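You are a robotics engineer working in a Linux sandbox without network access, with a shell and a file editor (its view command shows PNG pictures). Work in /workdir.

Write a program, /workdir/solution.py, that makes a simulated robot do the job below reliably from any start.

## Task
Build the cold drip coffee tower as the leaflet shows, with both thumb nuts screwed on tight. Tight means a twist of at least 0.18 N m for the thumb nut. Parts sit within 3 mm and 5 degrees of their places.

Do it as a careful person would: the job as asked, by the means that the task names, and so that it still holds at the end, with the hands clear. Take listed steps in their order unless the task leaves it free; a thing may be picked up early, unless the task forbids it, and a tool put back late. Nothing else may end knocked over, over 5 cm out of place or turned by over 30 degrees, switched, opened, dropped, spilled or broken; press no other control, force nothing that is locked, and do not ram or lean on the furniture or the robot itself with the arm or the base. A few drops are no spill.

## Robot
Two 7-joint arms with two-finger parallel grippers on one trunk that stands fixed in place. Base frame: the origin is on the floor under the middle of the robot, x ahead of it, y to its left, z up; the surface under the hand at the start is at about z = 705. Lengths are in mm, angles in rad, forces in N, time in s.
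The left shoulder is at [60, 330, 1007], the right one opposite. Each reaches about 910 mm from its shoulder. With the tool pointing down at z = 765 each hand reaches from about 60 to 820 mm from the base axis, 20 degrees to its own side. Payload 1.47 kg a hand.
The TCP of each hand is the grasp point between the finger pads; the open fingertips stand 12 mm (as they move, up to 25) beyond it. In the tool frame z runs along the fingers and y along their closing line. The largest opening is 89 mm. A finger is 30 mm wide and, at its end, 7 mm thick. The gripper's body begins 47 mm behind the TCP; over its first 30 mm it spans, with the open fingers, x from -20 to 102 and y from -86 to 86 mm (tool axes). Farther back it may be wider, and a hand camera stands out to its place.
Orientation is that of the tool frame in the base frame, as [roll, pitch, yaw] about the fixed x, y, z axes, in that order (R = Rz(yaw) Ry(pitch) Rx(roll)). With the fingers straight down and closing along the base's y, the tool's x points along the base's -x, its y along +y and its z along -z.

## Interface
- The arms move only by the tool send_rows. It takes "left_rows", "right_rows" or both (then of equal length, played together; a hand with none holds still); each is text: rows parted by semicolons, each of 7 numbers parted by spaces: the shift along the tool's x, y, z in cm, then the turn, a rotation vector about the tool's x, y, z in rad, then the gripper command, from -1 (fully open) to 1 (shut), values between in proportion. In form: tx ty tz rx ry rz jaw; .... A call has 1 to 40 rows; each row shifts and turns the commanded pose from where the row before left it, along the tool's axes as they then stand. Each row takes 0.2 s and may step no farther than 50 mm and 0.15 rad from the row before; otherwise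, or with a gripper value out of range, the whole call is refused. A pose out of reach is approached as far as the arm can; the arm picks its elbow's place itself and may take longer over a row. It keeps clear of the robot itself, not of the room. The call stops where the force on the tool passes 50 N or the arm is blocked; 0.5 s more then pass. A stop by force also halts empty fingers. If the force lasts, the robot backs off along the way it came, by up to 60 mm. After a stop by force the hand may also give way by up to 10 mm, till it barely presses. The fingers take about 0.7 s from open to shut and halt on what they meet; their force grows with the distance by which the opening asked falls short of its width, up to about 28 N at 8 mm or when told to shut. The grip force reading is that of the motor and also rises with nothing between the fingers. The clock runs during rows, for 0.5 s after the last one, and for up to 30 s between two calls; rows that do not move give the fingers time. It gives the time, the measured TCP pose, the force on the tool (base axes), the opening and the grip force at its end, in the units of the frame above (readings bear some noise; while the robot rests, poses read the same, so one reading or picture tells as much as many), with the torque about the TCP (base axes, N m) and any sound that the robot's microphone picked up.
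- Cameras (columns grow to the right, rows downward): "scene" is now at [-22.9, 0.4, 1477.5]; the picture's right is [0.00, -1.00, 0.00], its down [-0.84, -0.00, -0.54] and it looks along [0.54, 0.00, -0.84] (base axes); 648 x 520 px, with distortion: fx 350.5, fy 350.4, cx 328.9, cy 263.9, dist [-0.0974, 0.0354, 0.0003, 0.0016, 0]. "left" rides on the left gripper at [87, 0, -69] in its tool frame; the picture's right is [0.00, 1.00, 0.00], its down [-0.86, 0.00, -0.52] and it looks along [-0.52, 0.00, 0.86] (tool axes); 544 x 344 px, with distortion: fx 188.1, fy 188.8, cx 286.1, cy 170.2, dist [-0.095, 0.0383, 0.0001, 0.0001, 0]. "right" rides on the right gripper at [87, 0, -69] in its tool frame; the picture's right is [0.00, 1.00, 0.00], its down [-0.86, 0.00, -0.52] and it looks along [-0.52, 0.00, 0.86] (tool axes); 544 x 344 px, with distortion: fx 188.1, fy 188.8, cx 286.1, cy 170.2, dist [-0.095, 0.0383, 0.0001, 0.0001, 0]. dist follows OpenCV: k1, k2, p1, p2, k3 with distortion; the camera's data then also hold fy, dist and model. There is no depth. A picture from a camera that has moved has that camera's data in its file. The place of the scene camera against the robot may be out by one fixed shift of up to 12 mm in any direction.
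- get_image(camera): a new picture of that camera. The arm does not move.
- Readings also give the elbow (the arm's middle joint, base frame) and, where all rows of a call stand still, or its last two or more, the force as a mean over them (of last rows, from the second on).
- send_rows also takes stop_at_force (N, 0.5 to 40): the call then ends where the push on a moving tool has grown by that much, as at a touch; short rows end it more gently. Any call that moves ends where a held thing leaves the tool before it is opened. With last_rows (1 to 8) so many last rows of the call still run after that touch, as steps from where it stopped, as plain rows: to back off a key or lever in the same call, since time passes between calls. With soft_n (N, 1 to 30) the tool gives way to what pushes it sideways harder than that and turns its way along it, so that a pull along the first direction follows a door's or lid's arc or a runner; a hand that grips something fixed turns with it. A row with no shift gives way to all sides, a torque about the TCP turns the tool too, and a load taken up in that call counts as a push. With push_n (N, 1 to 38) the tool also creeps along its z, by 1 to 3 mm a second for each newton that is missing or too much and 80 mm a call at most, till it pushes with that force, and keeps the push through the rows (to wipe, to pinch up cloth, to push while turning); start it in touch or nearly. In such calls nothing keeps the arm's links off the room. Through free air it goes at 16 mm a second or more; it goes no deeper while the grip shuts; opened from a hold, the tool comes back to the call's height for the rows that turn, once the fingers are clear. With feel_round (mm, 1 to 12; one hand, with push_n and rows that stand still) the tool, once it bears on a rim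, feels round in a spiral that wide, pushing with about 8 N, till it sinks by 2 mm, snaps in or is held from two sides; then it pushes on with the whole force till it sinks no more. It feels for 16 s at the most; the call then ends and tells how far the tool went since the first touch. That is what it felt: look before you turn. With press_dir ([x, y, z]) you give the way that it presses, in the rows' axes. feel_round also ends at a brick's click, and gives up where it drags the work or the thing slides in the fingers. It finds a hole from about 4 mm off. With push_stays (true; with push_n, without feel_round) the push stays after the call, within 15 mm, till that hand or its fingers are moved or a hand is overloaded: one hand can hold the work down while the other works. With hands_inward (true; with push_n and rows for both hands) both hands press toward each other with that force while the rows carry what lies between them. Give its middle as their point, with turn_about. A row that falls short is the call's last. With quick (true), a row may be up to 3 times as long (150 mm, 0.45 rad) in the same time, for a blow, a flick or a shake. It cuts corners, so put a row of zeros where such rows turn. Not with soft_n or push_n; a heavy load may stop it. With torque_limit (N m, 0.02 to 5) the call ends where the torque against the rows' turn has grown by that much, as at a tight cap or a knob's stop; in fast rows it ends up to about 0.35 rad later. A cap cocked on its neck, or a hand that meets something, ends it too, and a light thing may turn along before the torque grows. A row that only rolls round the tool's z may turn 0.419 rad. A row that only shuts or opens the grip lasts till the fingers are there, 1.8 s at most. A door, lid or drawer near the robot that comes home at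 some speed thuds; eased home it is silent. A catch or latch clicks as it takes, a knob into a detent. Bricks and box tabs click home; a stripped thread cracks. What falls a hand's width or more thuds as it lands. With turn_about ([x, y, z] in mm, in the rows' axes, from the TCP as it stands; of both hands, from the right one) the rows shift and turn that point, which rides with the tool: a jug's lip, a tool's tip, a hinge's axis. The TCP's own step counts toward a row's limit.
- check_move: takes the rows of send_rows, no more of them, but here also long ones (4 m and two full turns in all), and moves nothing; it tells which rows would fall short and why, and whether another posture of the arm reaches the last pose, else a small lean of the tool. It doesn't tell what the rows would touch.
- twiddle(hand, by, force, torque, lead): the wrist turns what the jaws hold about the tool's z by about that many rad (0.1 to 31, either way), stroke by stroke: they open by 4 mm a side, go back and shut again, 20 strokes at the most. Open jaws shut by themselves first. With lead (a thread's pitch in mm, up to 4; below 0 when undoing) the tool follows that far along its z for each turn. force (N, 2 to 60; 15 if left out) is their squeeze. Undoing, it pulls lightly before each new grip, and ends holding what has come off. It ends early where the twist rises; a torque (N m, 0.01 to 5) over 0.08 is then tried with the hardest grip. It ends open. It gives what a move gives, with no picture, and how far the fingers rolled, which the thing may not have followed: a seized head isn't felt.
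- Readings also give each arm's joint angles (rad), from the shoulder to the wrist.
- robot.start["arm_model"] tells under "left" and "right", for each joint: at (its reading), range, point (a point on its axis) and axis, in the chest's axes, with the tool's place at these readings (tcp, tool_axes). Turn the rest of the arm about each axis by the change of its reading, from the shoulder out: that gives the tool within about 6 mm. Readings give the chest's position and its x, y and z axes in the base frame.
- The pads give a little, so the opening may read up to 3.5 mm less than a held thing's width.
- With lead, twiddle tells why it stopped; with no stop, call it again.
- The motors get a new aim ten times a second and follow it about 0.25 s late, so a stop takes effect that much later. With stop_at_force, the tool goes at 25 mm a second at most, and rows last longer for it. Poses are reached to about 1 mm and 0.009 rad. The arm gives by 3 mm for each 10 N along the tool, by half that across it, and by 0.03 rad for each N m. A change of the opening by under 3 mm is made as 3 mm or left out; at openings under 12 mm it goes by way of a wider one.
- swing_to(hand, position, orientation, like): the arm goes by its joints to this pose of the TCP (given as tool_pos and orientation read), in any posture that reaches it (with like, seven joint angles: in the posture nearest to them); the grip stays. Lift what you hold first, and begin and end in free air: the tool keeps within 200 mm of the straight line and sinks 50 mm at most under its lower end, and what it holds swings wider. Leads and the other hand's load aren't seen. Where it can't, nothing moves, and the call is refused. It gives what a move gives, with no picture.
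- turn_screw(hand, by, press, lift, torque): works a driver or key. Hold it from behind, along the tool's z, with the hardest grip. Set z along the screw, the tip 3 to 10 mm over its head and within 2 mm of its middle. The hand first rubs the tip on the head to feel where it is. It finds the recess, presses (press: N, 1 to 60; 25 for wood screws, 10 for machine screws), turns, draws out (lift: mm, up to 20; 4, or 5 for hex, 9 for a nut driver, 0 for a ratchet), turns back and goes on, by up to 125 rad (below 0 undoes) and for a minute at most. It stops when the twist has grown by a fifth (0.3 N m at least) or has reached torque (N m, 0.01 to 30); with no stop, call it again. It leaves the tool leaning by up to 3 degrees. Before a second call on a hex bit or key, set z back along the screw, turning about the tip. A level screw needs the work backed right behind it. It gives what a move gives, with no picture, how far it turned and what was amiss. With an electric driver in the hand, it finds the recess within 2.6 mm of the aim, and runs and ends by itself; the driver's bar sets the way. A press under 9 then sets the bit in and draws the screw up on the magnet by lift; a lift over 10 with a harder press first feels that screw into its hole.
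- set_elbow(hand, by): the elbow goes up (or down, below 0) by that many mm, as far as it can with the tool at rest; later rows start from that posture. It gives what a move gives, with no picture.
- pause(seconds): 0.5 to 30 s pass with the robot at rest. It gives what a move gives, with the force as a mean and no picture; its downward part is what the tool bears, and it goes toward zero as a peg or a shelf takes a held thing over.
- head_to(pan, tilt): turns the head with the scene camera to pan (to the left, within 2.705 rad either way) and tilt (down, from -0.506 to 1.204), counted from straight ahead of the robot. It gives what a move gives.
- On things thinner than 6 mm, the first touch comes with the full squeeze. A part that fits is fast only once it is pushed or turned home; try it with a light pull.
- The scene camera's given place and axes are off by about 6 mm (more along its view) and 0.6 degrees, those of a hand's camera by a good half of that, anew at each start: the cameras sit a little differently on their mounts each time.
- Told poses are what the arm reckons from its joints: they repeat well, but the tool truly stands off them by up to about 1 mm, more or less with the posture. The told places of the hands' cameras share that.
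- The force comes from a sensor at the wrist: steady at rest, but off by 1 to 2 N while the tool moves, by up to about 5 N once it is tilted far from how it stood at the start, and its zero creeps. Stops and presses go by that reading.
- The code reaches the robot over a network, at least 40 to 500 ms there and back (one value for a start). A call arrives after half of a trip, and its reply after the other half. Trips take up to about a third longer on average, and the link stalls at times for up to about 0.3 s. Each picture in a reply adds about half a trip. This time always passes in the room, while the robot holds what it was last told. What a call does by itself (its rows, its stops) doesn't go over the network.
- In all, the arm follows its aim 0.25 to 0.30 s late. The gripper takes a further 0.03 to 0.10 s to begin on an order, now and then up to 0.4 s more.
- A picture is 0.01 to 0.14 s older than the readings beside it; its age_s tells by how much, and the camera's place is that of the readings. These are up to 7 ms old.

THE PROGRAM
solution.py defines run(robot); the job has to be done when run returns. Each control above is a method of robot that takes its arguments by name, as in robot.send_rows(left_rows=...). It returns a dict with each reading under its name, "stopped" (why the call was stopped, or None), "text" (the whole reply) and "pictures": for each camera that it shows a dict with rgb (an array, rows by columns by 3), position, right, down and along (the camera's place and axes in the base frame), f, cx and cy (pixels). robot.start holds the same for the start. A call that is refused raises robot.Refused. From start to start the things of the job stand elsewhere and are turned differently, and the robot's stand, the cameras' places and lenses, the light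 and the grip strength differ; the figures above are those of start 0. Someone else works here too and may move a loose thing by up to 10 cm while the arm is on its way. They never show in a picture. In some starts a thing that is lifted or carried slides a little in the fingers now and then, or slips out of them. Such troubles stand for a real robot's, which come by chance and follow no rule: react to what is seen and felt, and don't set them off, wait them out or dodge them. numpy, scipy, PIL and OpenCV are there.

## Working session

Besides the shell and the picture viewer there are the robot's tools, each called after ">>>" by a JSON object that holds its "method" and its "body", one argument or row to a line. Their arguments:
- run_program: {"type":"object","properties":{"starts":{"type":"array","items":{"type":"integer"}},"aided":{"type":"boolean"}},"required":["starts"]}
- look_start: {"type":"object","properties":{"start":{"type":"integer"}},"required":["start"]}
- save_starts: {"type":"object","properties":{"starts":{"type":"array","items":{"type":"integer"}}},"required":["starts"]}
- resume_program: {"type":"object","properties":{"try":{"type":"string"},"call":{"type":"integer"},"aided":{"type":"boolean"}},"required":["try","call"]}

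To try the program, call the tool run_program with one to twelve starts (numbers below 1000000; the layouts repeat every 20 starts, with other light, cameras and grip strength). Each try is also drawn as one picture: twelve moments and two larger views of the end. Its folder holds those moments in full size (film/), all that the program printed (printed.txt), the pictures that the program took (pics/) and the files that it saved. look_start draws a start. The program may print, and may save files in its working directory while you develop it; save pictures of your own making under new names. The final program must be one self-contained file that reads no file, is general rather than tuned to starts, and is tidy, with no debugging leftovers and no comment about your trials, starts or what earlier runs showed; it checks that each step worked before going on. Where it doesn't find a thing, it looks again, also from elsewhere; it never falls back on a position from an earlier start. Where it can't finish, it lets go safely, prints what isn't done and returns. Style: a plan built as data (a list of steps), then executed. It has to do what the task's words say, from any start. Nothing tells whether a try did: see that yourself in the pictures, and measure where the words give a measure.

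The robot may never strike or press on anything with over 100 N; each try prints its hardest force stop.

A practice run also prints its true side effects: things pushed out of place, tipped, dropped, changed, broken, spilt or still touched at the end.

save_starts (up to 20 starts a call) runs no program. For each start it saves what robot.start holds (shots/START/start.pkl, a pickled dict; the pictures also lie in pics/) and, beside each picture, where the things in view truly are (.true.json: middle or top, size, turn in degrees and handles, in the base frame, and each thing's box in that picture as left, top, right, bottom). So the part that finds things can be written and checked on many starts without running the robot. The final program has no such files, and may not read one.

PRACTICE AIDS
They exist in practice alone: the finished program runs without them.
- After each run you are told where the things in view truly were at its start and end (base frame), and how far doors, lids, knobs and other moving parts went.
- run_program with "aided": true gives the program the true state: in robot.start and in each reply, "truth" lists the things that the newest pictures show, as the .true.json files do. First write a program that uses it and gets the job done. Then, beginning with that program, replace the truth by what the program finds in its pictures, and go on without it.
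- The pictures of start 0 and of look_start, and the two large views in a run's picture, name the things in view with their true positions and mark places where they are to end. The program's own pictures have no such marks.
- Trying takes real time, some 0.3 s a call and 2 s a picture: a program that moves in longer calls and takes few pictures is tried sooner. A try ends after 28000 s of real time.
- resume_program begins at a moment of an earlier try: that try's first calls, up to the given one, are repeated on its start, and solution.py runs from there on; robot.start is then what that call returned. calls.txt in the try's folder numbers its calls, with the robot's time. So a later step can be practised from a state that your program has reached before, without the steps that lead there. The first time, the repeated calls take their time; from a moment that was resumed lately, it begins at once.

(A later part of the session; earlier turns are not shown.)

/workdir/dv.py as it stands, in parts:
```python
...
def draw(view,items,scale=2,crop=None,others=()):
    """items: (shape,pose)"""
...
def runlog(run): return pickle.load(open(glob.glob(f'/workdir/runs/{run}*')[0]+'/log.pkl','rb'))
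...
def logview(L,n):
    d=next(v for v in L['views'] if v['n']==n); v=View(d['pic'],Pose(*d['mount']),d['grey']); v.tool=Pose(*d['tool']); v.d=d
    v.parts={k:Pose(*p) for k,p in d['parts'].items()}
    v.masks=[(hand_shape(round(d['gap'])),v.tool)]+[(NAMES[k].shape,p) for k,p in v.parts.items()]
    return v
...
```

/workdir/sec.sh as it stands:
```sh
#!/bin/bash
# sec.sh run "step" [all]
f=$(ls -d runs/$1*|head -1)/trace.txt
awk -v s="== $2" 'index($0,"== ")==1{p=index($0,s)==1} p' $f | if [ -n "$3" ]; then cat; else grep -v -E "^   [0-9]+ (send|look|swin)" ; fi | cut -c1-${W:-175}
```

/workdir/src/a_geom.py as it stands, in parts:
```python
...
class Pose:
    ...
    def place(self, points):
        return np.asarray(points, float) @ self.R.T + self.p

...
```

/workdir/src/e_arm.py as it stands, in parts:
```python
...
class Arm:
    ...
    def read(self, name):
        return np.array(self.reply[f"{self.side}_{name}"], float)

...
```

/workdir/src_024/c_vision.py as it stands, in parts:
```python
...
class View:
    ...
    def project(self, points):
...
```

>>> {"method": "run_program", "body": {
  "starts": [2,3,7,15],
  "aided": true
}}

```text
start 2: the program ran to its end; ended at 1442 s after 923 calls; force stops 0; side effects: none; picture: runs/025_start2/film.png
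truly, at the start (base frame, mm): tower base middle [503.0, 16.0, 717.0], turned -102.0 degrees; long post middle [536.0, -180.0, 792.0], turned -81.0 degrees; short post middle [558.0, -319.0, 762.0], turned -81.0 degrees; long post middle [547.0, -249.0, 792.0], turned -81.0 degrees; short post middle [569.0, -388.0, 762.0], turned -81.0 degrees; drip jug middle [623.0, 200.0, 749.0], turned -88.0 degrees; jug funnel middle [440.0, 199.0, 719.0], turned -88.0 degrees; cup shelf middle [322.0, -146.0, 721.0], turned 79.0 degrees; grounds cup middle [623.0, 302.0, 741.0], turned -88.0 degrees; sieve disc middle [524.0, 348.0, 734.0], turned -88.0 degrees; cup lid middle [436.0, 294.0, 719.0], turned -88.0 degrees; flask shelf middle [467.0, -257.0, 723.0], turned -81.0 degrees; water flask middle [614.0, 403.0, 761.0], turned -88.0 degrees; valve needle middle [530.0, 249.0, 775.0], turned -88.0 degrees; flask lid middle [432.0, 389.0, 719.0], turned -88.0 degrees; thumb nut middle [405.0, -409.0, 718.0], turned -81.0 degrees
truly, at the end (base frame, mm): tower base middle [503.0, 16.0, 717.0], turned -102.0 degrees; long post middle [518.0, 84.0, 797.0], turned -13.0 degrees; short post middle [518.0, 84.0, 919.0], turned -13.0 degrees; long post middle [488.0, -52.0, 797.0], turned 77.0 degrees; short post middle [488.0, -52.0, 919.0], turned 75.0 degrees; drip jug middle [503.0, 17.0, 763.0], turned -97.0 degrees; jug funnel middle [503.0, 17.0, 806.0], turned -100.0 degrees; cup shelf middle [503.0, 16.0, 860.0], turned 77.0 degrees; grounds cup middle [504.0, 16.0, 868.0], turned -174.0 degrees; cup lid middle [504.0, 15.0, 903.0], turned -111.0 degrees; flask shelf middle [503.0, 16.0, 957.0], turned 77.0 degrees; water flask middle [504.0, 15.0, 993.0],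 turned -113.0 degrees; valve needle middle [504.0, 15.0, 1011.0], turned -109.0 degrees; flask lid middle [504.0, 15.0, 1048.0], turned -115.0 degrees; thumb nut middle [518.0, 84.0, 972.0], turned -65.0 degrees; thumb nut middle [488.0, -52.0, 972.0], turned -65.0 degrees
jug funnel 2.3 x9 slid, cup shelf 1.3 slid, first short post 1.7 slid, <flask shelf: the flask shelf slipped out of the fingers>, <flask shelf: the flask shelf does not go into its place>, flask shelf -0.4 x41 slid, 0.25/17, 0.25/17, second thumb nut 7.9 slid, END

start 3: the program ran to its end; ended at 1360 s after 696 calls; force stops 0; side effects: none; picture: runs/025_start3/film.png
truly, at the start (base frame, mm): tower base middle [491.0, -140.0, 717.0], turned -80.0 degrees; long post middle [600.0, -337.0, 792.0], turned -86.0 degrees; short post middle [609.0, -477.0, 762.0], turned -86.0 degrees; long post middle [605.0, -407.0, 792.0], turned -86.0 degrees; short post middle [614.0, -546.0, 762.0], turned -86.0 degrees; drip jug middle [562.0, 53.0, 749.0], turned -85.0 degrees; jug funnel middle [379.0, 45.0, 719.0], turned -85.0 degrees; cup shelf middle [352.0, -393.0, 718.0], turned -87.0 degrees; grounds cup middle [558.0, 155.0, 741.0], turned -85.0 degrees; sieve disc middle [457.0, 197.0, 734.0], turned -85.0 degrees; cup lid middle [372.0, 140.0, 719.0], turned -85.0 degrees; flask shelf middle [525.0, -407.0, 723.0], turned -86.0 degrees; water flask middle [546.0, 256.0, 761.0], turned -85.0 degrees; valve needle middle [468.0, 98.0, 775.0], turned -85.0 degrees; flask lid middle [364.0, 234.0, 719.0], turned -85.0 degrees; thumb nut middle [449.0, -552.0, 718.0], turned -86.0 degrees
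truly, at the end (base frame, mm): tower base middle [491.0, -140.0, 717.0], turned -80.0 degrees; long post middle [502.0, -210.0, 797.0], turned 9.0 degrees; short post middle [480.0, -72.0, 919.0], turned 8.0 degrees; long post middle [479.0, -72.0, 797.0], turned -81.0 degrees; short post middle [502.0, -210.0, 919.0], turned 9.0 degrees; drip jug middle [492.0, -141.0, 763.0], turned -98.0 degrees; jug funnel middle [491.0, -142.0, 806.0], turned -99.0 degrees; cup shelf middle [491.0, -140.0, 860.0], turned 99.0 degrees; grounds cup middle [490.0, -140.0, 868.0], turned -46.0 degrees; cup lid middle [489.0, -140.0, 903.0], turned -94.0 degrees; flask shelf middle [491.0, -140.0, 957.0], turned 99.0 degrees; water flask middle [491.0, -141.0, 993.0], turned -119.0 degrees; valve needle middle [491.0, -141.0, 1011.0], turned -109.0 degrees; flask lid middle [492.0, -142.0, 1048.0], turned -112.0 degrees; thumb nut middle [502.0, -210.0, 972.0], turned -64.0 degrees; thumb nut middle [480.0, -72.0, 972.0], turned -48.0 degrees
<jug funnel: the jug funnel was not where it had been>, <jug funnel: the jug funnel was not where it had been>, first long post 0.9 slid, cup shelf 0.0 slid, grounds cup 0.8, sieve disc 11.0 slid, cup lid 1.9, 0.25/18, first thumb nut 8.1 slid, 0.25/17, END

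start 7: the program ran to its end; ended at 490 s after 274 calls; force stops 0; side effects: none; picture: runs/025_start7/film.png
truly, at the start (base frame, mm): tower base middle [470.0, 14.0, 717.0], turned -96.0 degrees; long post middle [537.0, -170.0, 792.0], turned -90.0 degrees; short post middle [538.0, -310.0, 762.0], turned -90.0 degrees; long post middle [538.0, -240.0, 792.0], turned -90.0 degrees; short post middle [538.0, -380.0, 762.0], turned -90.0 degrees; drip jug middle [556.0, 198.0, 749.0], turned -91.0 degrees; jug funnel middle [373.0, 210.0, 719.0], turned -91.0 degrees; cup shelf middle [351.0, -198.0, 723.0], turned 91.0 degrees; grounds cup middle [562.0, 300.0, 741.0], turned -91.0 degrees; sieve disc middle [466.0, 352.0, 734.0], turned -91.0 degrees; cup lid middle [375.0, 304.0, 719.0], turned -91.0 degrees; flask shelf middle [458.0, -235.0, 723.0], turned -90.0 degrees; water flask middle [561.0, 402.0, 761.0], turned -91.0 degrees; valve needle middle [467.0, 253.0, 775.0], turned -91.0 degrees; flask lid middle [377.0, 399.0, 719.0], turned -91.0 degrees; thumb nut middle [373.0, -376.0, 718.0], turned -90.0 degrees
truly, at the end (base frame, mm): tower base middle [470.0, 14.0, 717.0], turned -96.0 degrees; long post middle [478.0, 84.0, 797.0], turned -6.0 degrees; short post middle [538.0, -310.0, 762.0], turned -90.0 degrees; long post middle [462.0, -55.0, 797.0], turned -96.0 degrees; short post middle [538.0, -380.0, 762.0], turned -90.0 degrees; drip jug middle [470.0, 15.0, 763.0], turned -101.0 degrees; jug funnel middle [471.0, 14.0, 806.0], turned -100.0 degrees; cup shelf middle [351.0, -198.0, 723.0], turned 91.0 degrees; grounds cup middle [562.0, 300.0, 741.0], turned -91.0 degrees; sieve disc middle [466.0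, 352.0, 734.0], turned -91.0 degrees; cup lid middle [375.0, 304.0, 719.0], turned -91.0 degrees; flask shelf middle [458.0, -235.0, 723.0], turned -90.0 degrees; water flask middle [561.0, 402.0, 761.0], turned -91.0 degrees; valve needle middle [467.0, 253.0, 775.0], turned -91.0 degrees; flask lid middle [377.0, 399.0, 719.0], turned -91.0 degrees; thumb nut middle [373.0, -376.0, 718.0], turned -90.0 degrees
   ~~~~~~~~~~~~~~~^^^^^^
  File "solution.py", line 1385, in g
    r = f(*a, **k)
  File "solution.py", line 1349, in perform
    raise Trouble(f"the {step.name} could not be put in place")
<run_path>.Trouble: the cup shelf could not be put in place

jug funnel 0.8, second long post -1.0 x3, <cup shelf: the cup shelf was not where it had been>, <cup shelf: the cup shelf was not where it had been>, <cup shelf: the cup shelf was not where it had been>, <cup shelf: the cup shelf was not where it had been>, <cup shelf: the cup shelf was not where it had been>, <cup shelf: the cup shelf was not where it had been>, <cup shelf: the cup shelf was not where it had been>

start 15: the program ran to its end; ended at 1311 s after 763 calls; force stops 0; side effects: none; picture: runs/025_start15/film.png
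truly, at the start (base frame, mm): tower base middle [573.0, 15.0, 717.0], turned -102.0 degrees; long post middle [655.0, -178.0, 792.0], turned -83.0 degrees; short post middle [672.0, -317.0, 762.0], turned -83.0 degrees; long post middle [664.0, -248.0, 792.0], turned -83.0 degrees; short post middle [680.0, -387.0, 762.0], turned -83.0 degrees; drip jug middle [632.0, 196.0, 749.0], turned -93.0 degrees; jug funnel middle [449.0, 212.0, 719.0], turned -93.0 degrees; cup shelf middle [453.0, -270.0, 723.0], turned -48.0 degrees; grounds cup middle [641.0, 297.0, 741.0], turned -93.0 degrees; sieve disc middle [547.0, 352.0, 734.0], turned -93.0 degrees; cup lid middle [454.0, 307.0, 719.0], turned -93.0 degrees; flask shelf middle [584.0, -252.0, 723.0], turned -83.0 degrees; water flask middle [643.0, 399.0, 761.0], turned -93.0 degrees; valve needle middle [544.0, 253.0, 775.0], turned -93.0 degrees; flask lid middle [459.0, 402.0, 719.0], turned -93.0 degrees; thumb nut middle [515.0, -401.0, 718.0], turned -83.0 degrees
truly, at the end (base frame, mm): tower base middle [573.0, 15.0, 717.0], turned -102.0 degrees; long post middle [558.0, -53.0, 797.0], turned -102.0 degrees; short post middle [558.0, -53.0, 919.0], turned 77.0 degrees; long post middle [588.0, 83.0, 797.0], turned -13.0 degrees; short post middle [588.0, 83.0, 919.0], turned -13.0 degrees; drip jug middle [573.0, 15.0, 763.0], turned -104.0 degrees; jug funnel middle [573.0, 15.0, 806.0], turned -94.0 degrees; cup shelf middle [573.0, 15.0, 860.0], turned 78.0 degrees; grounds cup middle [574.0, 15.0, 868.0], turned 103.0 degrees; cup lid middle [575.0, 15.0, 903.0], turned -99.0 degrees; flask shelf middle [574.0, 14.0, 957.0], turned -102.0 degrees; water flask middle [574.0, 13.0, 993.0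], turned -104.0 degrees; valve needle middle [573.0, 13.0, 1011.0], turned -104.0 degrees; flask lid middle [573.0, 13.0, 1048.0], turned -105.0 degrees; thumb nut middle [558.0, -53.0, 972.0], turned -68.0 degrees; thumb nut middle [588.0, 83.0, 972.0], turned -98.0 degrees
jug funnel 1.0 slid, first long post -0.5 x2, second long post -1.1 x2, <cup shelf: the cup shelf slipped out of the fingers>, <cup shelf: the cup shelf was not where it had been>, <grounds cup: the grounds cup was not where it had been>, grounds cup 1.7 slid, sieve disc 14.7 slid slid, cup lid 0.8, flask shelf -0.5 x4, 0.25/17, 0.25/18, END
```

```bash
cd /workdir && ./sec.sh 025_start7 "cup shelf" | head -14; echo; ./sec.sh 025_start3 "jug funnel" | head -16; echo; ./sec.sh 025_start15 "cup shelf" | head -20;  ./sec.sh 025_start15 "grounds cup" | head -10
```

```text
== cup shelf at call 169
  pick cup shelf right grip 0 [ 350.7 -198.4  715.5] y91.2 t[-0.5  0.4] tilt 1
  track cup shelf True moved [ 0.1 -0.2  0.3] [ 350.8 -198.6  715.7] y91.2 t[-0.4  0.2] [0.41, 0.41, 0.2, 0.41] true [0.2 0.6 1.3] 0
  track cup shelf True moved [ 0.  -0.2  0.4] [ 350.8 -198.8  716.2] y91.3 t[-0.6  0.3] [0.27, 0.27, 0.07, 0.17] true [0.2 0.8 0.8] 0
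  track cup shelf False moved [0. 0. 0.] [ 350.8 -198.8  716.2] y91.3 t[-0.6  0.3] [0.19, 0.1, 0.2, 0.1] true [0.2 0.8 0.8] 0
  PRINT cup shelf: the cup shelf was not where it had been
  find_again cup shelf [ 350.8 -198.8  722.2]
  found again [ 350.3 -198.3  716.6] y91.3 t[3.5 0.6] tilt 4 true [0.3 0.2 0.4] 0
  pick cup shelf right grip 0 [ 350.3 -198.3  716.6] y91.3 t[3.5 0.6] tilt 4
  track cup shelf True moved [ 0.1 -0.1 -0.1] [ 350.4 -198.3  716.4] y91.3 t[1.4 0.2] [0.43, 0.43, 0.2, 0.43] true [0.4 0.3 0.6] 0
  track cup shelf True moved [ 0.2 -0.1  0.1] [ 350.6 -198.4  716.6] y91.3 t[ 0.3 -0.1] [0.26, 0.26, 0.07, 0.16] true [0.4 0.4 0.4] 0
  track cup shelf False moved [0. 0. 0.] [ 350.6 -198.4  716.6] y91.3 t[ 0.3 -0.1] [0.21, 0.15, 0.21, 0.12] true [0.4 0.4 0.4] 0
  PRINT cup shelf: the cup shelf was not where it had been
  find_again cup shelf [ 350.6 -198.4  722.6]

== jug funnel at call 73
  pick jug funnel left grip 0 [380.6  45.2 708.8] y-28.2 t[ 0. -0.] tilt 0
  track jug funnel True moved [-0.2 -0.4 -0.1] [380.4  44.8 708.7] y-28.4 t[ 0. -0.] [0.39, 0.39, 0.08] true [-1.4  0.2  0.3] 0
  track jug funnel True moved [-0.2 -0.2 -0.1] [380.2  44.6 708.6] y-29.1 t[ 0.  -0.1] [0.34, 0.34, 0.06] true [-1.2  0.4  0.4] 0
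  track jug funnel False moved [0. 0. 0.] [380.2  44.6 708.6] y-28.2 t[ 0.  -0.1] [0.21, 0.21, 0.05] true [-1.2  0.4  0.4] 0
  PRINT jug funnel: the jug funnel was not where it had been
  find_again jug funnel [380.2  44.6 718.6]
  found again [379.9  44.9 707.1] y10.2 t[0. 0.] tilt 0 true [-0.9  0.1  1.9] 0
  pick jug funnel left grip 0 [379.9  44.9 707.1] y-34.8 t[0. 0.] tilt 0
  track jug funnel True moved [ 0.1 -0.1 -0. ] [380.1  44.8 707.1] y-27.1 t[0. 0.] [0.42, 0.41, 0.08] true [-1.1  0.2  1.9] 0
  track jug funnel True moved [-0.2 -0.1 -0. ] [379.8  44.7 707. ] y-41.5 t[ 0. -0.] [0.37, 0.36, 0.06] true [-0.8  0.3  2. ] 0
  track jug funnel False moved [0. 0. 0.] [379.8  44.7 707. ] y-34.8 t[ 0. -0.] [0.22, 0.23, 0.04] true [-0.8  0.3  2. ] 0
  PRINT jug funnel: the jug funnel was not where it had been
  find_again jug funnel [379.8  44.7 717. ]
  found again [379.9  44.9 707.5] y8.9 t[ 0. -0.] tilt 0 true [-0.9  0.1  1.5] 0
  pick jug funnel left grip 0 [379.9  44.9 707.5] y-21.1 t[ 0. -0.] tilt 0

== cup shelf at call 168
  pick cup shelf right grip 0 [ 452.8 -269.6  715.9] y-47.5 t[-0.5 -0.1] tilt 1
  track cup shelf True moved [-0.   0.1  0.1] [ 452.7 -269.5  716.1] y-47.5 t[-0.3 -0.2] [0.53, 0.5, 0.22, 0.5] true [ 0.3 -0.5  0.9] 0
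  track cup shelf True moved [-0.   0.   0.1] [ 452.7 -269.4  716.2] y-47.5 t[ 0.  -0.1] [0.38, 0.31, 0.14, 0.21] true [ 0.3 -0.5  0.8] 0
  track cup shelf True moved [-0.2  0.1 -0. ] [ 452.6 -269.3  716.1] y-47.5 t[0.4 0.2] [0.28, 0.22, 0.12, 0.1] true [ 0.4 -0.7  0.9] 0
  PRINT cup shelf: the cup shelf slipped out of the fingers
  find_again cup shelf [ 451.5 -270.   891.5]
  found again [ 468.  -283.8  715.6] y126.7 t[-1.8 -0.8] tilt 2 true [ 0.2 -0.1  1.4] 0
  pick cup shelf right grip 0 [ 468.  -283.8  715.6] y-53.3 t[-1.8 -0.8] tilt 2
  track cup shelf True moved [-0.2 -0.1  0.1] [ 467.8 -284.   715.7] y-53.3 t[-0.2 -0.3] [0.55, 0.54, 0.22, 0.54] true [0.2 0.  1.3] 0
  track cup shelf True moved [-0.1 -0.   0.3] [ 467.7 -284.   716. ] y-53.3 t[ 0.3 -0.1] [0.44, 0.38, 0.16, 0.17] true [0.3 0.  1. ] 0
  track cup shelf False moved [0. 0. 0.] [ 467.7 -284.   716. ] y-53.3 t[ 0.3 -0.1] [0.31, 0.26, 0.1, 0.13] true [0.3 0.  1. ] 0
  PRINT cup shelf: the cup shelf was not where it had been
  find_again cup shelf [ 467.7 -284.   722. ]
  found again [ 467.9 -283.9  715.7] y126.7 t[-1.6 -0.7] tilt 2 true [ 0.3 -0.   1.3] 0
  pick cup shelf right grip 0 [ 467.9 -283.9  715.7] y-53.3 t[-1.6 -0.7] tilt 2
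  track cup shelf True moved [-0.1 -0.2 -0.1] [ 467.7 -284.1  715.7] y-53.3 t[-0.2 -0.1] [0.55, 0.54, 0.24, 0.54] true [0.3 0.1 1.3] 0
  track cup shelf True moved [-0.   0.   0.2] [ 467.7 -284.   715.9] y-53.4 t[0.2 0. ] [0.44, 0.38, 0.18, 0.26] true [0.3 0.  1.1] 0
  track cup shelf True moved [-0.1 -0.   0. ] [ 467.6 -284.   715.9] y-53.4 t[0.2 0.2] [0.33, 0.27, 0.0, 0.12] true [0.3 0.  1.1] 0
  held d [0. 0. 0.] [0. 0. 0.] is [573.4  14.1 925. ] y77.6 t[-0.1 -0.1] 0.66 0.67  true [-0.4  1.9  2. ] 0
== grounds cup at call 230
  pick grounds cup left grip 0 [640.9 297.4 707.7] y42.6 t[-0.1 -0. ] tilt 0
  track grounds cup True moved [-0.   0.2  0.1] [640.9 297.6 707.8] y37.0 t[-0.1 -0. ] [0.53, 0.4, 0.15] true [ 0.1 -0.6  1.2] 0
  track grounds cup False moved [0. 0. 0.] [640.9 297.6 707.8] y42.6 t[-0.1 -0. ] [0.01, 0.3, 0.18] true None
  PRINT grounds cup: the grounds cup was not where it had been
  find_again grounds cup [640.9 297.6 739.8]
  found again [586.9 246.7 709. ] y-0.7 t[-0.  0.] tilt 0 true [ 0.1  0.3 -0. ] 0
  pick grounds cup left grip 0 [586.9 246.7 709. ] y149.3 t[-0.  0.] tilt 0
  track grounds cup True moved [-0.1  0.2 -0. ] [586.7 246.9 709. ] y146.8 t[-0.  0.] [0.53, 0.49, 0.11] true [0.3 0.1 0. ] 0
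  track grounds cup True moved [-0.1  0.4 -0. ] [586.6 247.3 709. ] y148.2 t[-0.1 -0. ] [0.44, 0.44, 0.07] true [ 0.4 -0.2  0. ] 0
```

```bash
cd /workdir && ./sec.sh 025_start2 "jug funnel" | head -34; echo; ./sec.sh 025_start2 "flask shelf" | awk 'NR<34 || NR>132'
```

```text
== jug funnel at call 73
  pick jug funnel left grip 0 [440.4 199.  708.8] y-13.3 t[-0. -0.] tilt 0
  track jug funnel True moved [ 0.1 -0.  -0. ] [440.5 198.9 708.8] y-14.7 t[-0.  -0.1] [0.43, 0.43, 0.08] true [-0.5  0.1  0.2] 0
  track jug funnel True moved [-0.  -0.1 -0. ] [440.5 198.9 708.8] y-11.5 t[ 0.  -0.1] [0.39, 0.38, 0.03] true [-0.5  0.1  0.2] 0
  track jug funnel True moved [-0.1 -0.1 -0. ] [440.4 198.8 708.8] y-12.6 t[ 0.  -0.1] [0.22, 0.22, 0.04] true [-0.4  0.2  0.2] 0
  held d [0. 0. 0.] [0. 0. 0.] is [438.   43.7 848.6] y-23.9 t[-0.2 -0.1] 0.68 0.69  true [ 0.   0.4 -0.6] 0
  seat d [-0.2  0.2 -0.8] [502.3  15.3 795.6] y-23.8 t[0. 0.] 
  held d [-1.6  0.4 -6.4] [-0.2 -0.4 -0. ] is [501.3  15.8 815.9] y-23.9 t[-0.4  0.1] 0.32 0.69 SLID true [-0.2  0.2 -0.9] 3
  seat d [-0.  -0.  -0.3] [502.3  15.3 795.3] y-23.8 t[0. 0.] 
  held d [0. 0. 0.] [0. 0. 0.] is [502.2  14.9 810.5] y-23.9 t[-0.   0.1] 0.67 0.68  true [-0.2  1.  -0.5] 4
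  seat d [ 0.   0.2 -0.2] [502.4  15.5 795.1] y-23.8 t[0. 0.] 
  lined up, off [ 0.1  0.1 -0.4]
  lowered to 3.3 for -5.0 STOP
  held d [0. 0. 0.] [0. 0. 0.] is [502.2  15.5 801.5] y-23.9 t[0.1 0.1] 0.67 0.68  true [-0.3  0.5 -0.5] 3
  lined up, off [-0.   0.2 -0.2]
  lowered to 3.0 for -5.0 STOP
  held d [0. 0. 0.] [0. 0. 0.] is [500.6  15.6 801.4] y-23.9 t[-0.   0.1] 0.69 0.7  true [-0.6  0.3 -0.4] 3
  lined up, off [ 0.2  0.1 -0.4]
  lowered to 2.8 for -5.0 STOP
  held d [0. 0. 0.] [0. 0. 0.] is [503.1  14.5 801.2] y-23.9 t[0.1 0.1] 0.69 0.7  true [-0.1  0.5 -1.2] 3
  lined up, off [-0.4 -0.5  0. ]
  lowered to 3.2 for -5.0 STOP
  held d [0. 0. 0.] [0. 0. 0.] is [502.6  15.9 801. ] y-23.9 t[0.1 0.1] 0.68 0.69  true [-0.6  0.1 -1. ] 3
  lined up, off [ 0.1  0.5 -0.4]
  lowered to 2.9 for -5.0 STOP
  held d [0. 0. 0.] [0. 0. 0.] is [503.5  16.4 801.4] y-23.9 t[0.1 0.1] 0.69 0.7  true [-0.5  0.6 -1.4] 3
  lined up, off [-0.1 -0.2  0. ]
  lowered to 3.3 for -5.0 STOP
  held d [0. 0. 0.] [0. 0. 0.] is [501.1  14.3 801.4] y-23.9 t[0.  0.1] 0.69 0.71  true [-0.1  0.7 -0.4] 3
  lined up, off [-0.5  0.   0. ]
  lowered to 2.5 for -5.0 STOP
  held d [0. 0. 0.] [0. 0. 0.] is [501.6  16.1 801.5] y-23.9 t[ 0.  -0.1] 0.65 0.67  true [-0.6  0.9 -0.5] 2
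  lined up, off [0.4 0.3 0.1]
  lowered to 2.9 for -5.0 STOP

== flask shelf at call 360
  pick flask shelf right grip 0 [ 468.1 -257.1  715.9] y-81.0 t[-0.4  0.2] tilt 0
  track flask shelf True moved [-0.   0.1  0.1] [ 468.1 -257.   716. ] y-81.0 t[-0.4 -0.1] [0.74, 0.74, 0.25, 0.74] true [-1.1  0.   1. ] 0
  track flask shelf True moved [-0.1  0.   0.2] [ 468.  -257.   716.2] y-81.0 t[-0.2 -0.1] [0.68, 0.66, 0.27, 0.44] true [-1.  -0.   0.8] 0
  track flask shelf True moved [-0.   0.2 -0.2] [ 468.  -256.8  716. ] y-81.1 t[-0.6 -0.2] [0.48, 0.42, 0.22, 0.24] true [-0.9 -0.2  1. ] 0
  PRINT flask shelf: the flask shelf slipped out of the fingers
  find_again flask shelf [ 467.4 -257.2  885. ]
  found again [ 472.1 -268.5  716.2] y97.9 t[0.3 0.2] tilt 0 true [-1.1  0.5  0.8] 0
  pick flask shelf right grip 0 [ 472.1 -268.5  716.2] y-82.1 t[0.3 0.2] tilt 0
  track flask shelf True moved [-0.   0.1  0.1] [ 472.  -268.4  716.3] y-82.2 t[-0.1  0.2] [0.76, 0.76, 0.23, 0.76] true [-1.   0.4  0.7] 0
  track flask shelf True moved [-0.1  0.   0.3] [ 471.9 -268.4  716.5] y-82.2 t[-0.2  0.1] [0.66, 0.63, 0.19, 0.41] true [-0.9  0.4  0.5] 0
  track flask shelf True moved [-0.  -0.   0.1] [ 471.9 -268.4  716.7] y-82.2 t[-0.4 -0. ] [0.5, 0.45, 0.22, 0.22] true [-0.9  0.4  0.3] 0
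  held d [0. 0. 0.] [0. 0. 0.] is [ 503.4   15.9 1016.5] y77.3 t[0.3 0.1] 0.71 0.7  true [-0.4 -0.9  0.5] 0
  seat d [-0.1  0.   0. ] [504.2  15.4 949.6] y77.6 t[0. 0.] ['[489.1 -52.9 864.7] y76.2 t[0.1 0. ]', '[519.1  83.4 864.6] y78.5 t[0.  0.1]']
  held d [0. 0. 0.] [0. 0. 0.] is [504.9  14.6 991.6] y77.8 t[-0.3  0. ] 0.71 0.71  true [-0.9 -0.6  0.4] 1
  seat d [-0. -0.  0.] [504.2  15.3 949.6] y77.6 t[0. 0.] ['[489.1 -52.9 864.7] y76.1 t[0.1 0. ]', '[519.   83.4 864.6] y78.5 t[0.1 0.1]']
  held d [0. 0. 0.] [0. 0. 0.] is [503.7  15.4 979.5] y77.8 t[ 0.2 -0. ] 0.74 0.75  true [-0.7 -0.4  0.5] 0
  seat d [-0.1 -0.   0. ] [504.1  15.3 949.7] y77.7 t[0. 0.] ['[489.1 -52.9 864.7] y76.1 t[0.1 0. ]', '[518.7  83.4 864.7] y77.8 t[0.2 0. ]']
  lined up, off [-0.1  0.5 -0.2]
  lowered to 10.5 for -5.0 STOP
  held d [0. 0. 0.] [0. 0. 0.] is [503.9  15.9 963.7] y77.8 t[ 0.2 -0. ] 0.69 0.76  true [-0.9  0.1  1.3] 1
  lined up, off [0.2 0.1 0.5]
  lowered to 12.7 for -5.0 STOP
  held d [0.1 0.1 0.7] [-0.5  0.1  0.1] is [503.5  16.5 966. ] y78.0 t[0.4 0.5] 0.69 0.78 SLID true [-0.6 -0.5 -0. ] 1
  lined up, off [ 0.3  0.3 -0. ]
  lowered to 13.6 for -5.0 STOP
  held d [0. 0. 0.] [0. 0. 0.] is [504.6  15.2 966. ] y78.0 t[0.4 0.5] 0.8 0.8  true [-1.7 -0.2  0. ] 1
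  lined up, off [-0.4  0.2 -0.9]
  lowered to 13.4 for -5.0 STOP
  held d [0. 0. 0.] [0. 0. 0.] is [503.3  17.2 965.6] y78.0 t[0.4 0.5] 0.76 0.76  true [-0.3 -0.2  0.4] 1
  lined up, off [-0.2  0.1  0.8]
  lowered to 11.2 for -5.0 STOP
  held d [0. 0. 0.] [0. 0. 0.] is [505.6  15.9 966.3] y78.0 t[0.4 0.5] 0.79 0.79  true [-1.6  0.1  0.7] 1
  lowered to 0.3 for -8 STOP
  pick flask shelf right grip 0 [ 473.2 -269.2  716.6] y-83.0 t[-0.1  0.1] tilt 0
  track flask shelf True moved [-0.3  0.2 -0.3] [ 473.  -269.   716.3] y-82.7 t[-0.3 -0.3] [0.73, 0.73, 0.24, 0.73] true [-1.   0.   0.7] 0
  track flask shelf True moved [-0.3  0.3 -0.4] [ 472.7 -268.7  716. ] y-82.8 t[-0.2 -0.4] [0.64, 0.62, 0.28, 0.34] true [-0.7 -0.3  1. ] 0
  track flask shelf True moved [-0.1  0.1 -0.1] [ 472.6 -268.6  715.9] y-82.9 t[-0.3 -0.4] [0.48, 0.42, 0.17, 0.22] true [-0.6 -0.3  1.1] 0
  held d [0. 0. 0.] [0. 0. 0.] is [ 503.8   15.6 1015.7] y77.6 t[-0.1 -0. ] 0.68 0.69  true [-0.8  0.4  1.3] 1
  seat d [0.  0.2 0. ] [504.1  15.5 949.7] y77.7 t[0. 0.] ['[489.1 -52.9 864.7] y76.1 t[0.1 0. ]', '[518.7  83.8 864.7] y77.5 t[0.2 0. ]']
  held d [0. 0. 0.] [0. 0. 0.] is [504.1  14.3 991.4] y77.8 t[-0.   0.1] 0.65 0.66  true [-1.1  0.7  0.6] 1
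  seat d [-0.1  0.1  0. ] [504.   15.6 949.7] y77.8 t[0. 0.] ['[489.1 -52.9 864.7] y76.1 t[0.1 0. ]', '[518.5  84.1 864.8] y77.4 t[ 0.2 -0. ]']
  held d [0. 0. 0.] [0. 0. 0.] is [504.2  16.2 980. ] y77.8 t[-0.1 -0. ] 0.68 0.69  true [-1.2 -0.2  1. ] 1
  seat d [-0.  0.  0.] [504.   15.6 949.7] y77.8 t[0. 0.] ['[489.1 -52.9 864.7] y76.1 t[0.1 0. ]', '[518.6  84.2 864.8] y77.6 t[ 0.2 -0. ]']
  lined up, off [-0.2 -0.3 -0.2]
  lowered to 11.4 for -5.0 STOP
  held d [0. 0. 0.] [0. 0. 0.] is [503.9  15.4 963.8] y77.8 t[0.1 0. ] 0.72 0.74  true [-0.9  0.6  1.2] 0
  lined up, off [ 0.3  0.2 -0.6]
  lowered to 11.6 for -5.0 STOP
  held d [0. 0. 0.] [0. 0. 0.] is [502.1  15.3 964.3] y77.8 t[0.1 0. ] 0.75 0.77  true [-1.1  0.7  1.7] 0
  lined up, off [-0.2  0.  -0.3]
  lowered to 11.3 for -5.0 STOP
  held d [0. 0. 0.] [0. 0. 0.] is [503.2  14.2 964.2] y77.8 t[0.1 0. ] 0.73 0.76  true [-1.2  0.8  1.8] 0
  lined up, off [ 0.2 -0.5  0. ]
  lowered to -0.4 for -5.0 STOP
  placed [503.5  16.4 950.1] y77.9 t[-0.1  0.3] off [-0.5  0.8  0.3] [0.41] true [-1.5  0.6  0.9] 0
```

```bash
cd /workdir && ./sec.sh 025_start2 "flask shelf" | grep lowered | awk '{printf "%s ", $3}'; echo; grep -h -A400 "== flask shelf" runs/02[45]_start*/trace.txt | awk '/^==/{p=($2=="flask"&&$3=="shelf"); if(p)printf "\n"} p&&/lowered/{printf "%s ", $3}'; echo; ./sec.sh 025_start2 "flask shelf" all | grep -A12 -m1 "lined up" | cut -c1-150; cat > tmp/k3.py <<'E'
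exec(open('/workdir/dv.py').read())
ims=[]
for run in ('025_start2','025_start3','025_start15'):
  L=runlog(run)
  for nm,nx in (('first short post','second short post'),('second short post','flask shelf')):
    hi=L['states'][nx]['n']
    V=[v for v in L['views'] if v['n']<=hi]
    v=logview(L,V[-2]['n']); P=v.parts[nm]
    c=v.project(P.place([[0,0,93]]))[0]*5
    im=draw(v,[],5); x,y=int(c[0]),int(c[1]); ims.append(im[max(y-170,0):y+170,x-170:x+170])
cv2.imwrite('tmp/a.png',np.vstack([np.hstack(ims[0::2]),np.hstack(ims[1::2])]))
E
python3 tmp/k3.py
```

```text
10.5 12.7 13.6 13.4 11.2 13.6 13.8 13.6 11.2 13.1 12.3 13.2 13.1 13.7 13.1 13.3 13.4 13.3 13.4 12.9 11.3 13.4 13.0 13.0 13.6 12.8 13.1 13.1 13.4 13.1 13.1 13.2 13.2 13.2 13.2 13.5 13.0 0.3 11.4 11.6 11.3 -0.4 

-0.4 
10.1 11.6 9.5 12.5 12.4 0.1 
9.7 10.7 10.7 -1.2 
11.3 11.2 11.5 -0.5 
10.5 12.7 13.6 13.4 11.2 13.6 13.8 13.6 11.2 13.1 12.3 13.2 13.1 13.7 13.1 13.3 13.4 13.3 13.4 12.9 11.3 13.4 13.0 13.0 13.6 12.8 13.1 13.1 13.4 13.1 13.1 13.2 13.2 13.2 13.2 13.5 13.0 0.3 11.4 11.6 11.3 
0.4 
  lined up, off [-0.1  0.5 -0.2]
   406 send r [514.2  68.5 987.5] F[-0.7 -0.9 -0.6] T[140. -90.   0.] gap 32.0 j6 1.4 el 1234 {'stop_at_force': 3.0} stopped in row 18 (right hand): t
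  lowered to 10.5 for -5.0 STOP
   407 send r [514.   68.3 991. ] F[-0.1 -0.8 -0.6] T[130. -10.   0.] gap 32.0 j6 1.4 el 1235   
   408 look
  held d [0. 0. 0.] [0. 0. 0.] is [503.9  15.9 963.7] y77.8 t[ 0.2 -0. ] 0.69 0.76  true [-0.9  0.1  1.3] 1
   409 send r [513.2  68.4 991. ] F[ 0.  -0.8 -0.4] T[140.  10.   0.] gap 32.0 j6 1.4 el 1235 {'stop_at_force': 3}  
  lined up, off [0.2 0.1 0.5]
   410 send r [513.6  68.9 989.7] F[-0.3 -0.9  0.5] T[140. -50.   0.] gap 32.0 j6 1.4 el 1235 {'stop_at_force': 3.0} stopped in row 5 (right hand): th
  lowered to 12.7 for -5.0 STOP
   411 send r [513.7  68.8 992.2] F[-0.4 -0.8 -0.4] T[140. -60.  10.] gap 32.0 j6 1.4 el 1235   
   412 look
  held d [0.1 0.1 0.7] [-0.5  0.1  0.1] is [503.5  16.5 966. ] y78.0 t[0.4 0.5] 0.69 0.78 SLID true [-0.6 -0.5 -0. ] 1
```

View /workdir/tmp/a.png

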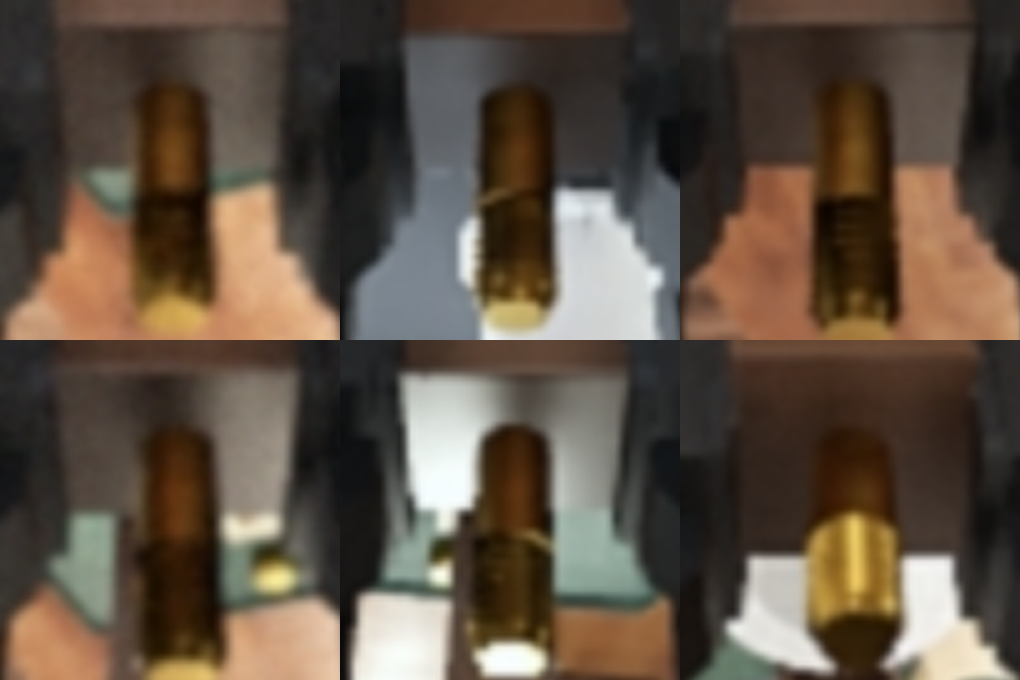

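```bash
cd /workdir && for r in 2 3 7 15; do echo start $r; awk '/^==/{name=$2" "$3" "$4} /held d/{if($0~/SLID/){print name": "prev; print "      "$0}; prev=$0}' runs/025_start$r/trace.txt | sed 's/held d//; s/is \[[^]]*\]//g' | cut -c1-130 | awk 'NR%2==1{split($0,a,":"); n=a[1]; i=index($0,"true"); t=substr($0,i)} NR%2==0{print n, $0, " (before:", t")"}'; done
```

```text
start 2
jug funnel at          [-1.6  0.4 -6.4] [-0.2 -0.4 -0. ]  y-23.9 t[-0.4  0.1] 0.32 0.69 SLID true [-0.2  0.2 -0.9] 3  (before: true [ 0.   0.4 -0.6] 0)
cup shelf at          [ 0.2  0.5 -3.2] [ 2.8 -0.6 -0. ]  y77.6 t[-0.6 -2.6] 0.41 0.59 SLID true [-0.7  0.4  0.5] 3  (before: true [-1.3  0.8  2. ] 1)
first short post          [ 0.1 -0.1 -3.9] [-0.4  0.1 -0. ]  y77.2 t[-0.1  0.1] 0.46 0.59 SLID true [-1.2 -0.3 -0.8] 1  (before: true [0.3 0.5 1.5] 0)
flask shelf at          [0.1 0.1 0.7] [-0.5  0.1  0.1]  y78.0 t[0.4 0.5] 0.69 0.78 SLID true [-0.6 -0.5 -0. ] 1  (before: true [-0.9  0.1  1.3] 1)
second thumb nut          [-0.3 -0.1 -1.4] [-0.2  0.6  0. ]  y17.6 t[ 0.4 -0.1] 0.49 0.57 SLID true [-1.   0.5  0. ] 0  (before: true None)
start 3
first long post          [-0.   0.  -1.7] [0.  0.1 0. ]  y9.8 t[0.2 0. ] 0.61 0.72 SLID true [-0.  -0.  -0.6] 0  (before: true [-0.6  0.6  1.6] 0)
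cup shelf at          [ 0.   0.5 -5.1] [4.3 0.8 0. ]  y99.5 t[ 0.6 -4.4] 0.36 0.59 SLID true [-1.2  0.   0.5] 4  (before: true [-0.5  0.  -0.1] 0)
sieve disc at          [ 2.4 -1.2  0.5] [-1.2 -3.  -0. ]  y-22.0 t[-3.1  1.1] 0.37 0.49 SLID true [-1.1  1.4 -0.3] 0  (before: true [-0.9  1.  -0. ] 0)
first thumb nut          [-0.6 -0.1 -1.6] [-0.1  0.4 -0. ]  y11.7 t[0.2 0.2] 0.58 0.68 SLID true [-0.3 -0.2  0.4] 0  (before: true [-1.4 -0.8  0.7] 1)
start 7
start 15
jug funnel at          [-0.1 -0.2  0.8] [ 0.   0.1 -0. ]  y-15.2 t[ 0.1 -0.2] 0.61 0.68 SLID true [-0.2  0.3 -0. ] 1  (before: true [0.3 0.2 1.1] 0)
grounds cup at          [ 0.2  0.  -5.7] [ 0.   0.3 -0. ]  y-12.3 t[ 0.4 -0.2] 0.31 0.54 SLID true [-0.7  0.3  0.3] 1  (before: true [-0.6  2.2  1.1] 0)
sieve disc at          [ 1.4 -0.2  1.5] [0.1 0.4 0. ]  y-11.8 t[ 0.2 -0.2] 0.41 0.49 SLID true [-2.1  0.8 -0.4] 1  (before: true [-0.5  0.4  0.2] 1)
sieve disc at          [ 0.9 -0.2  1.2] [ 0.1  0.1 -0. ]  y-11.8 t[ 0.4 -0.2] 0.45 0.49 SLID true [-3.5  1.2 -2. ] 1  (before: true [-2.1  0.8 -0.4] 1)
```

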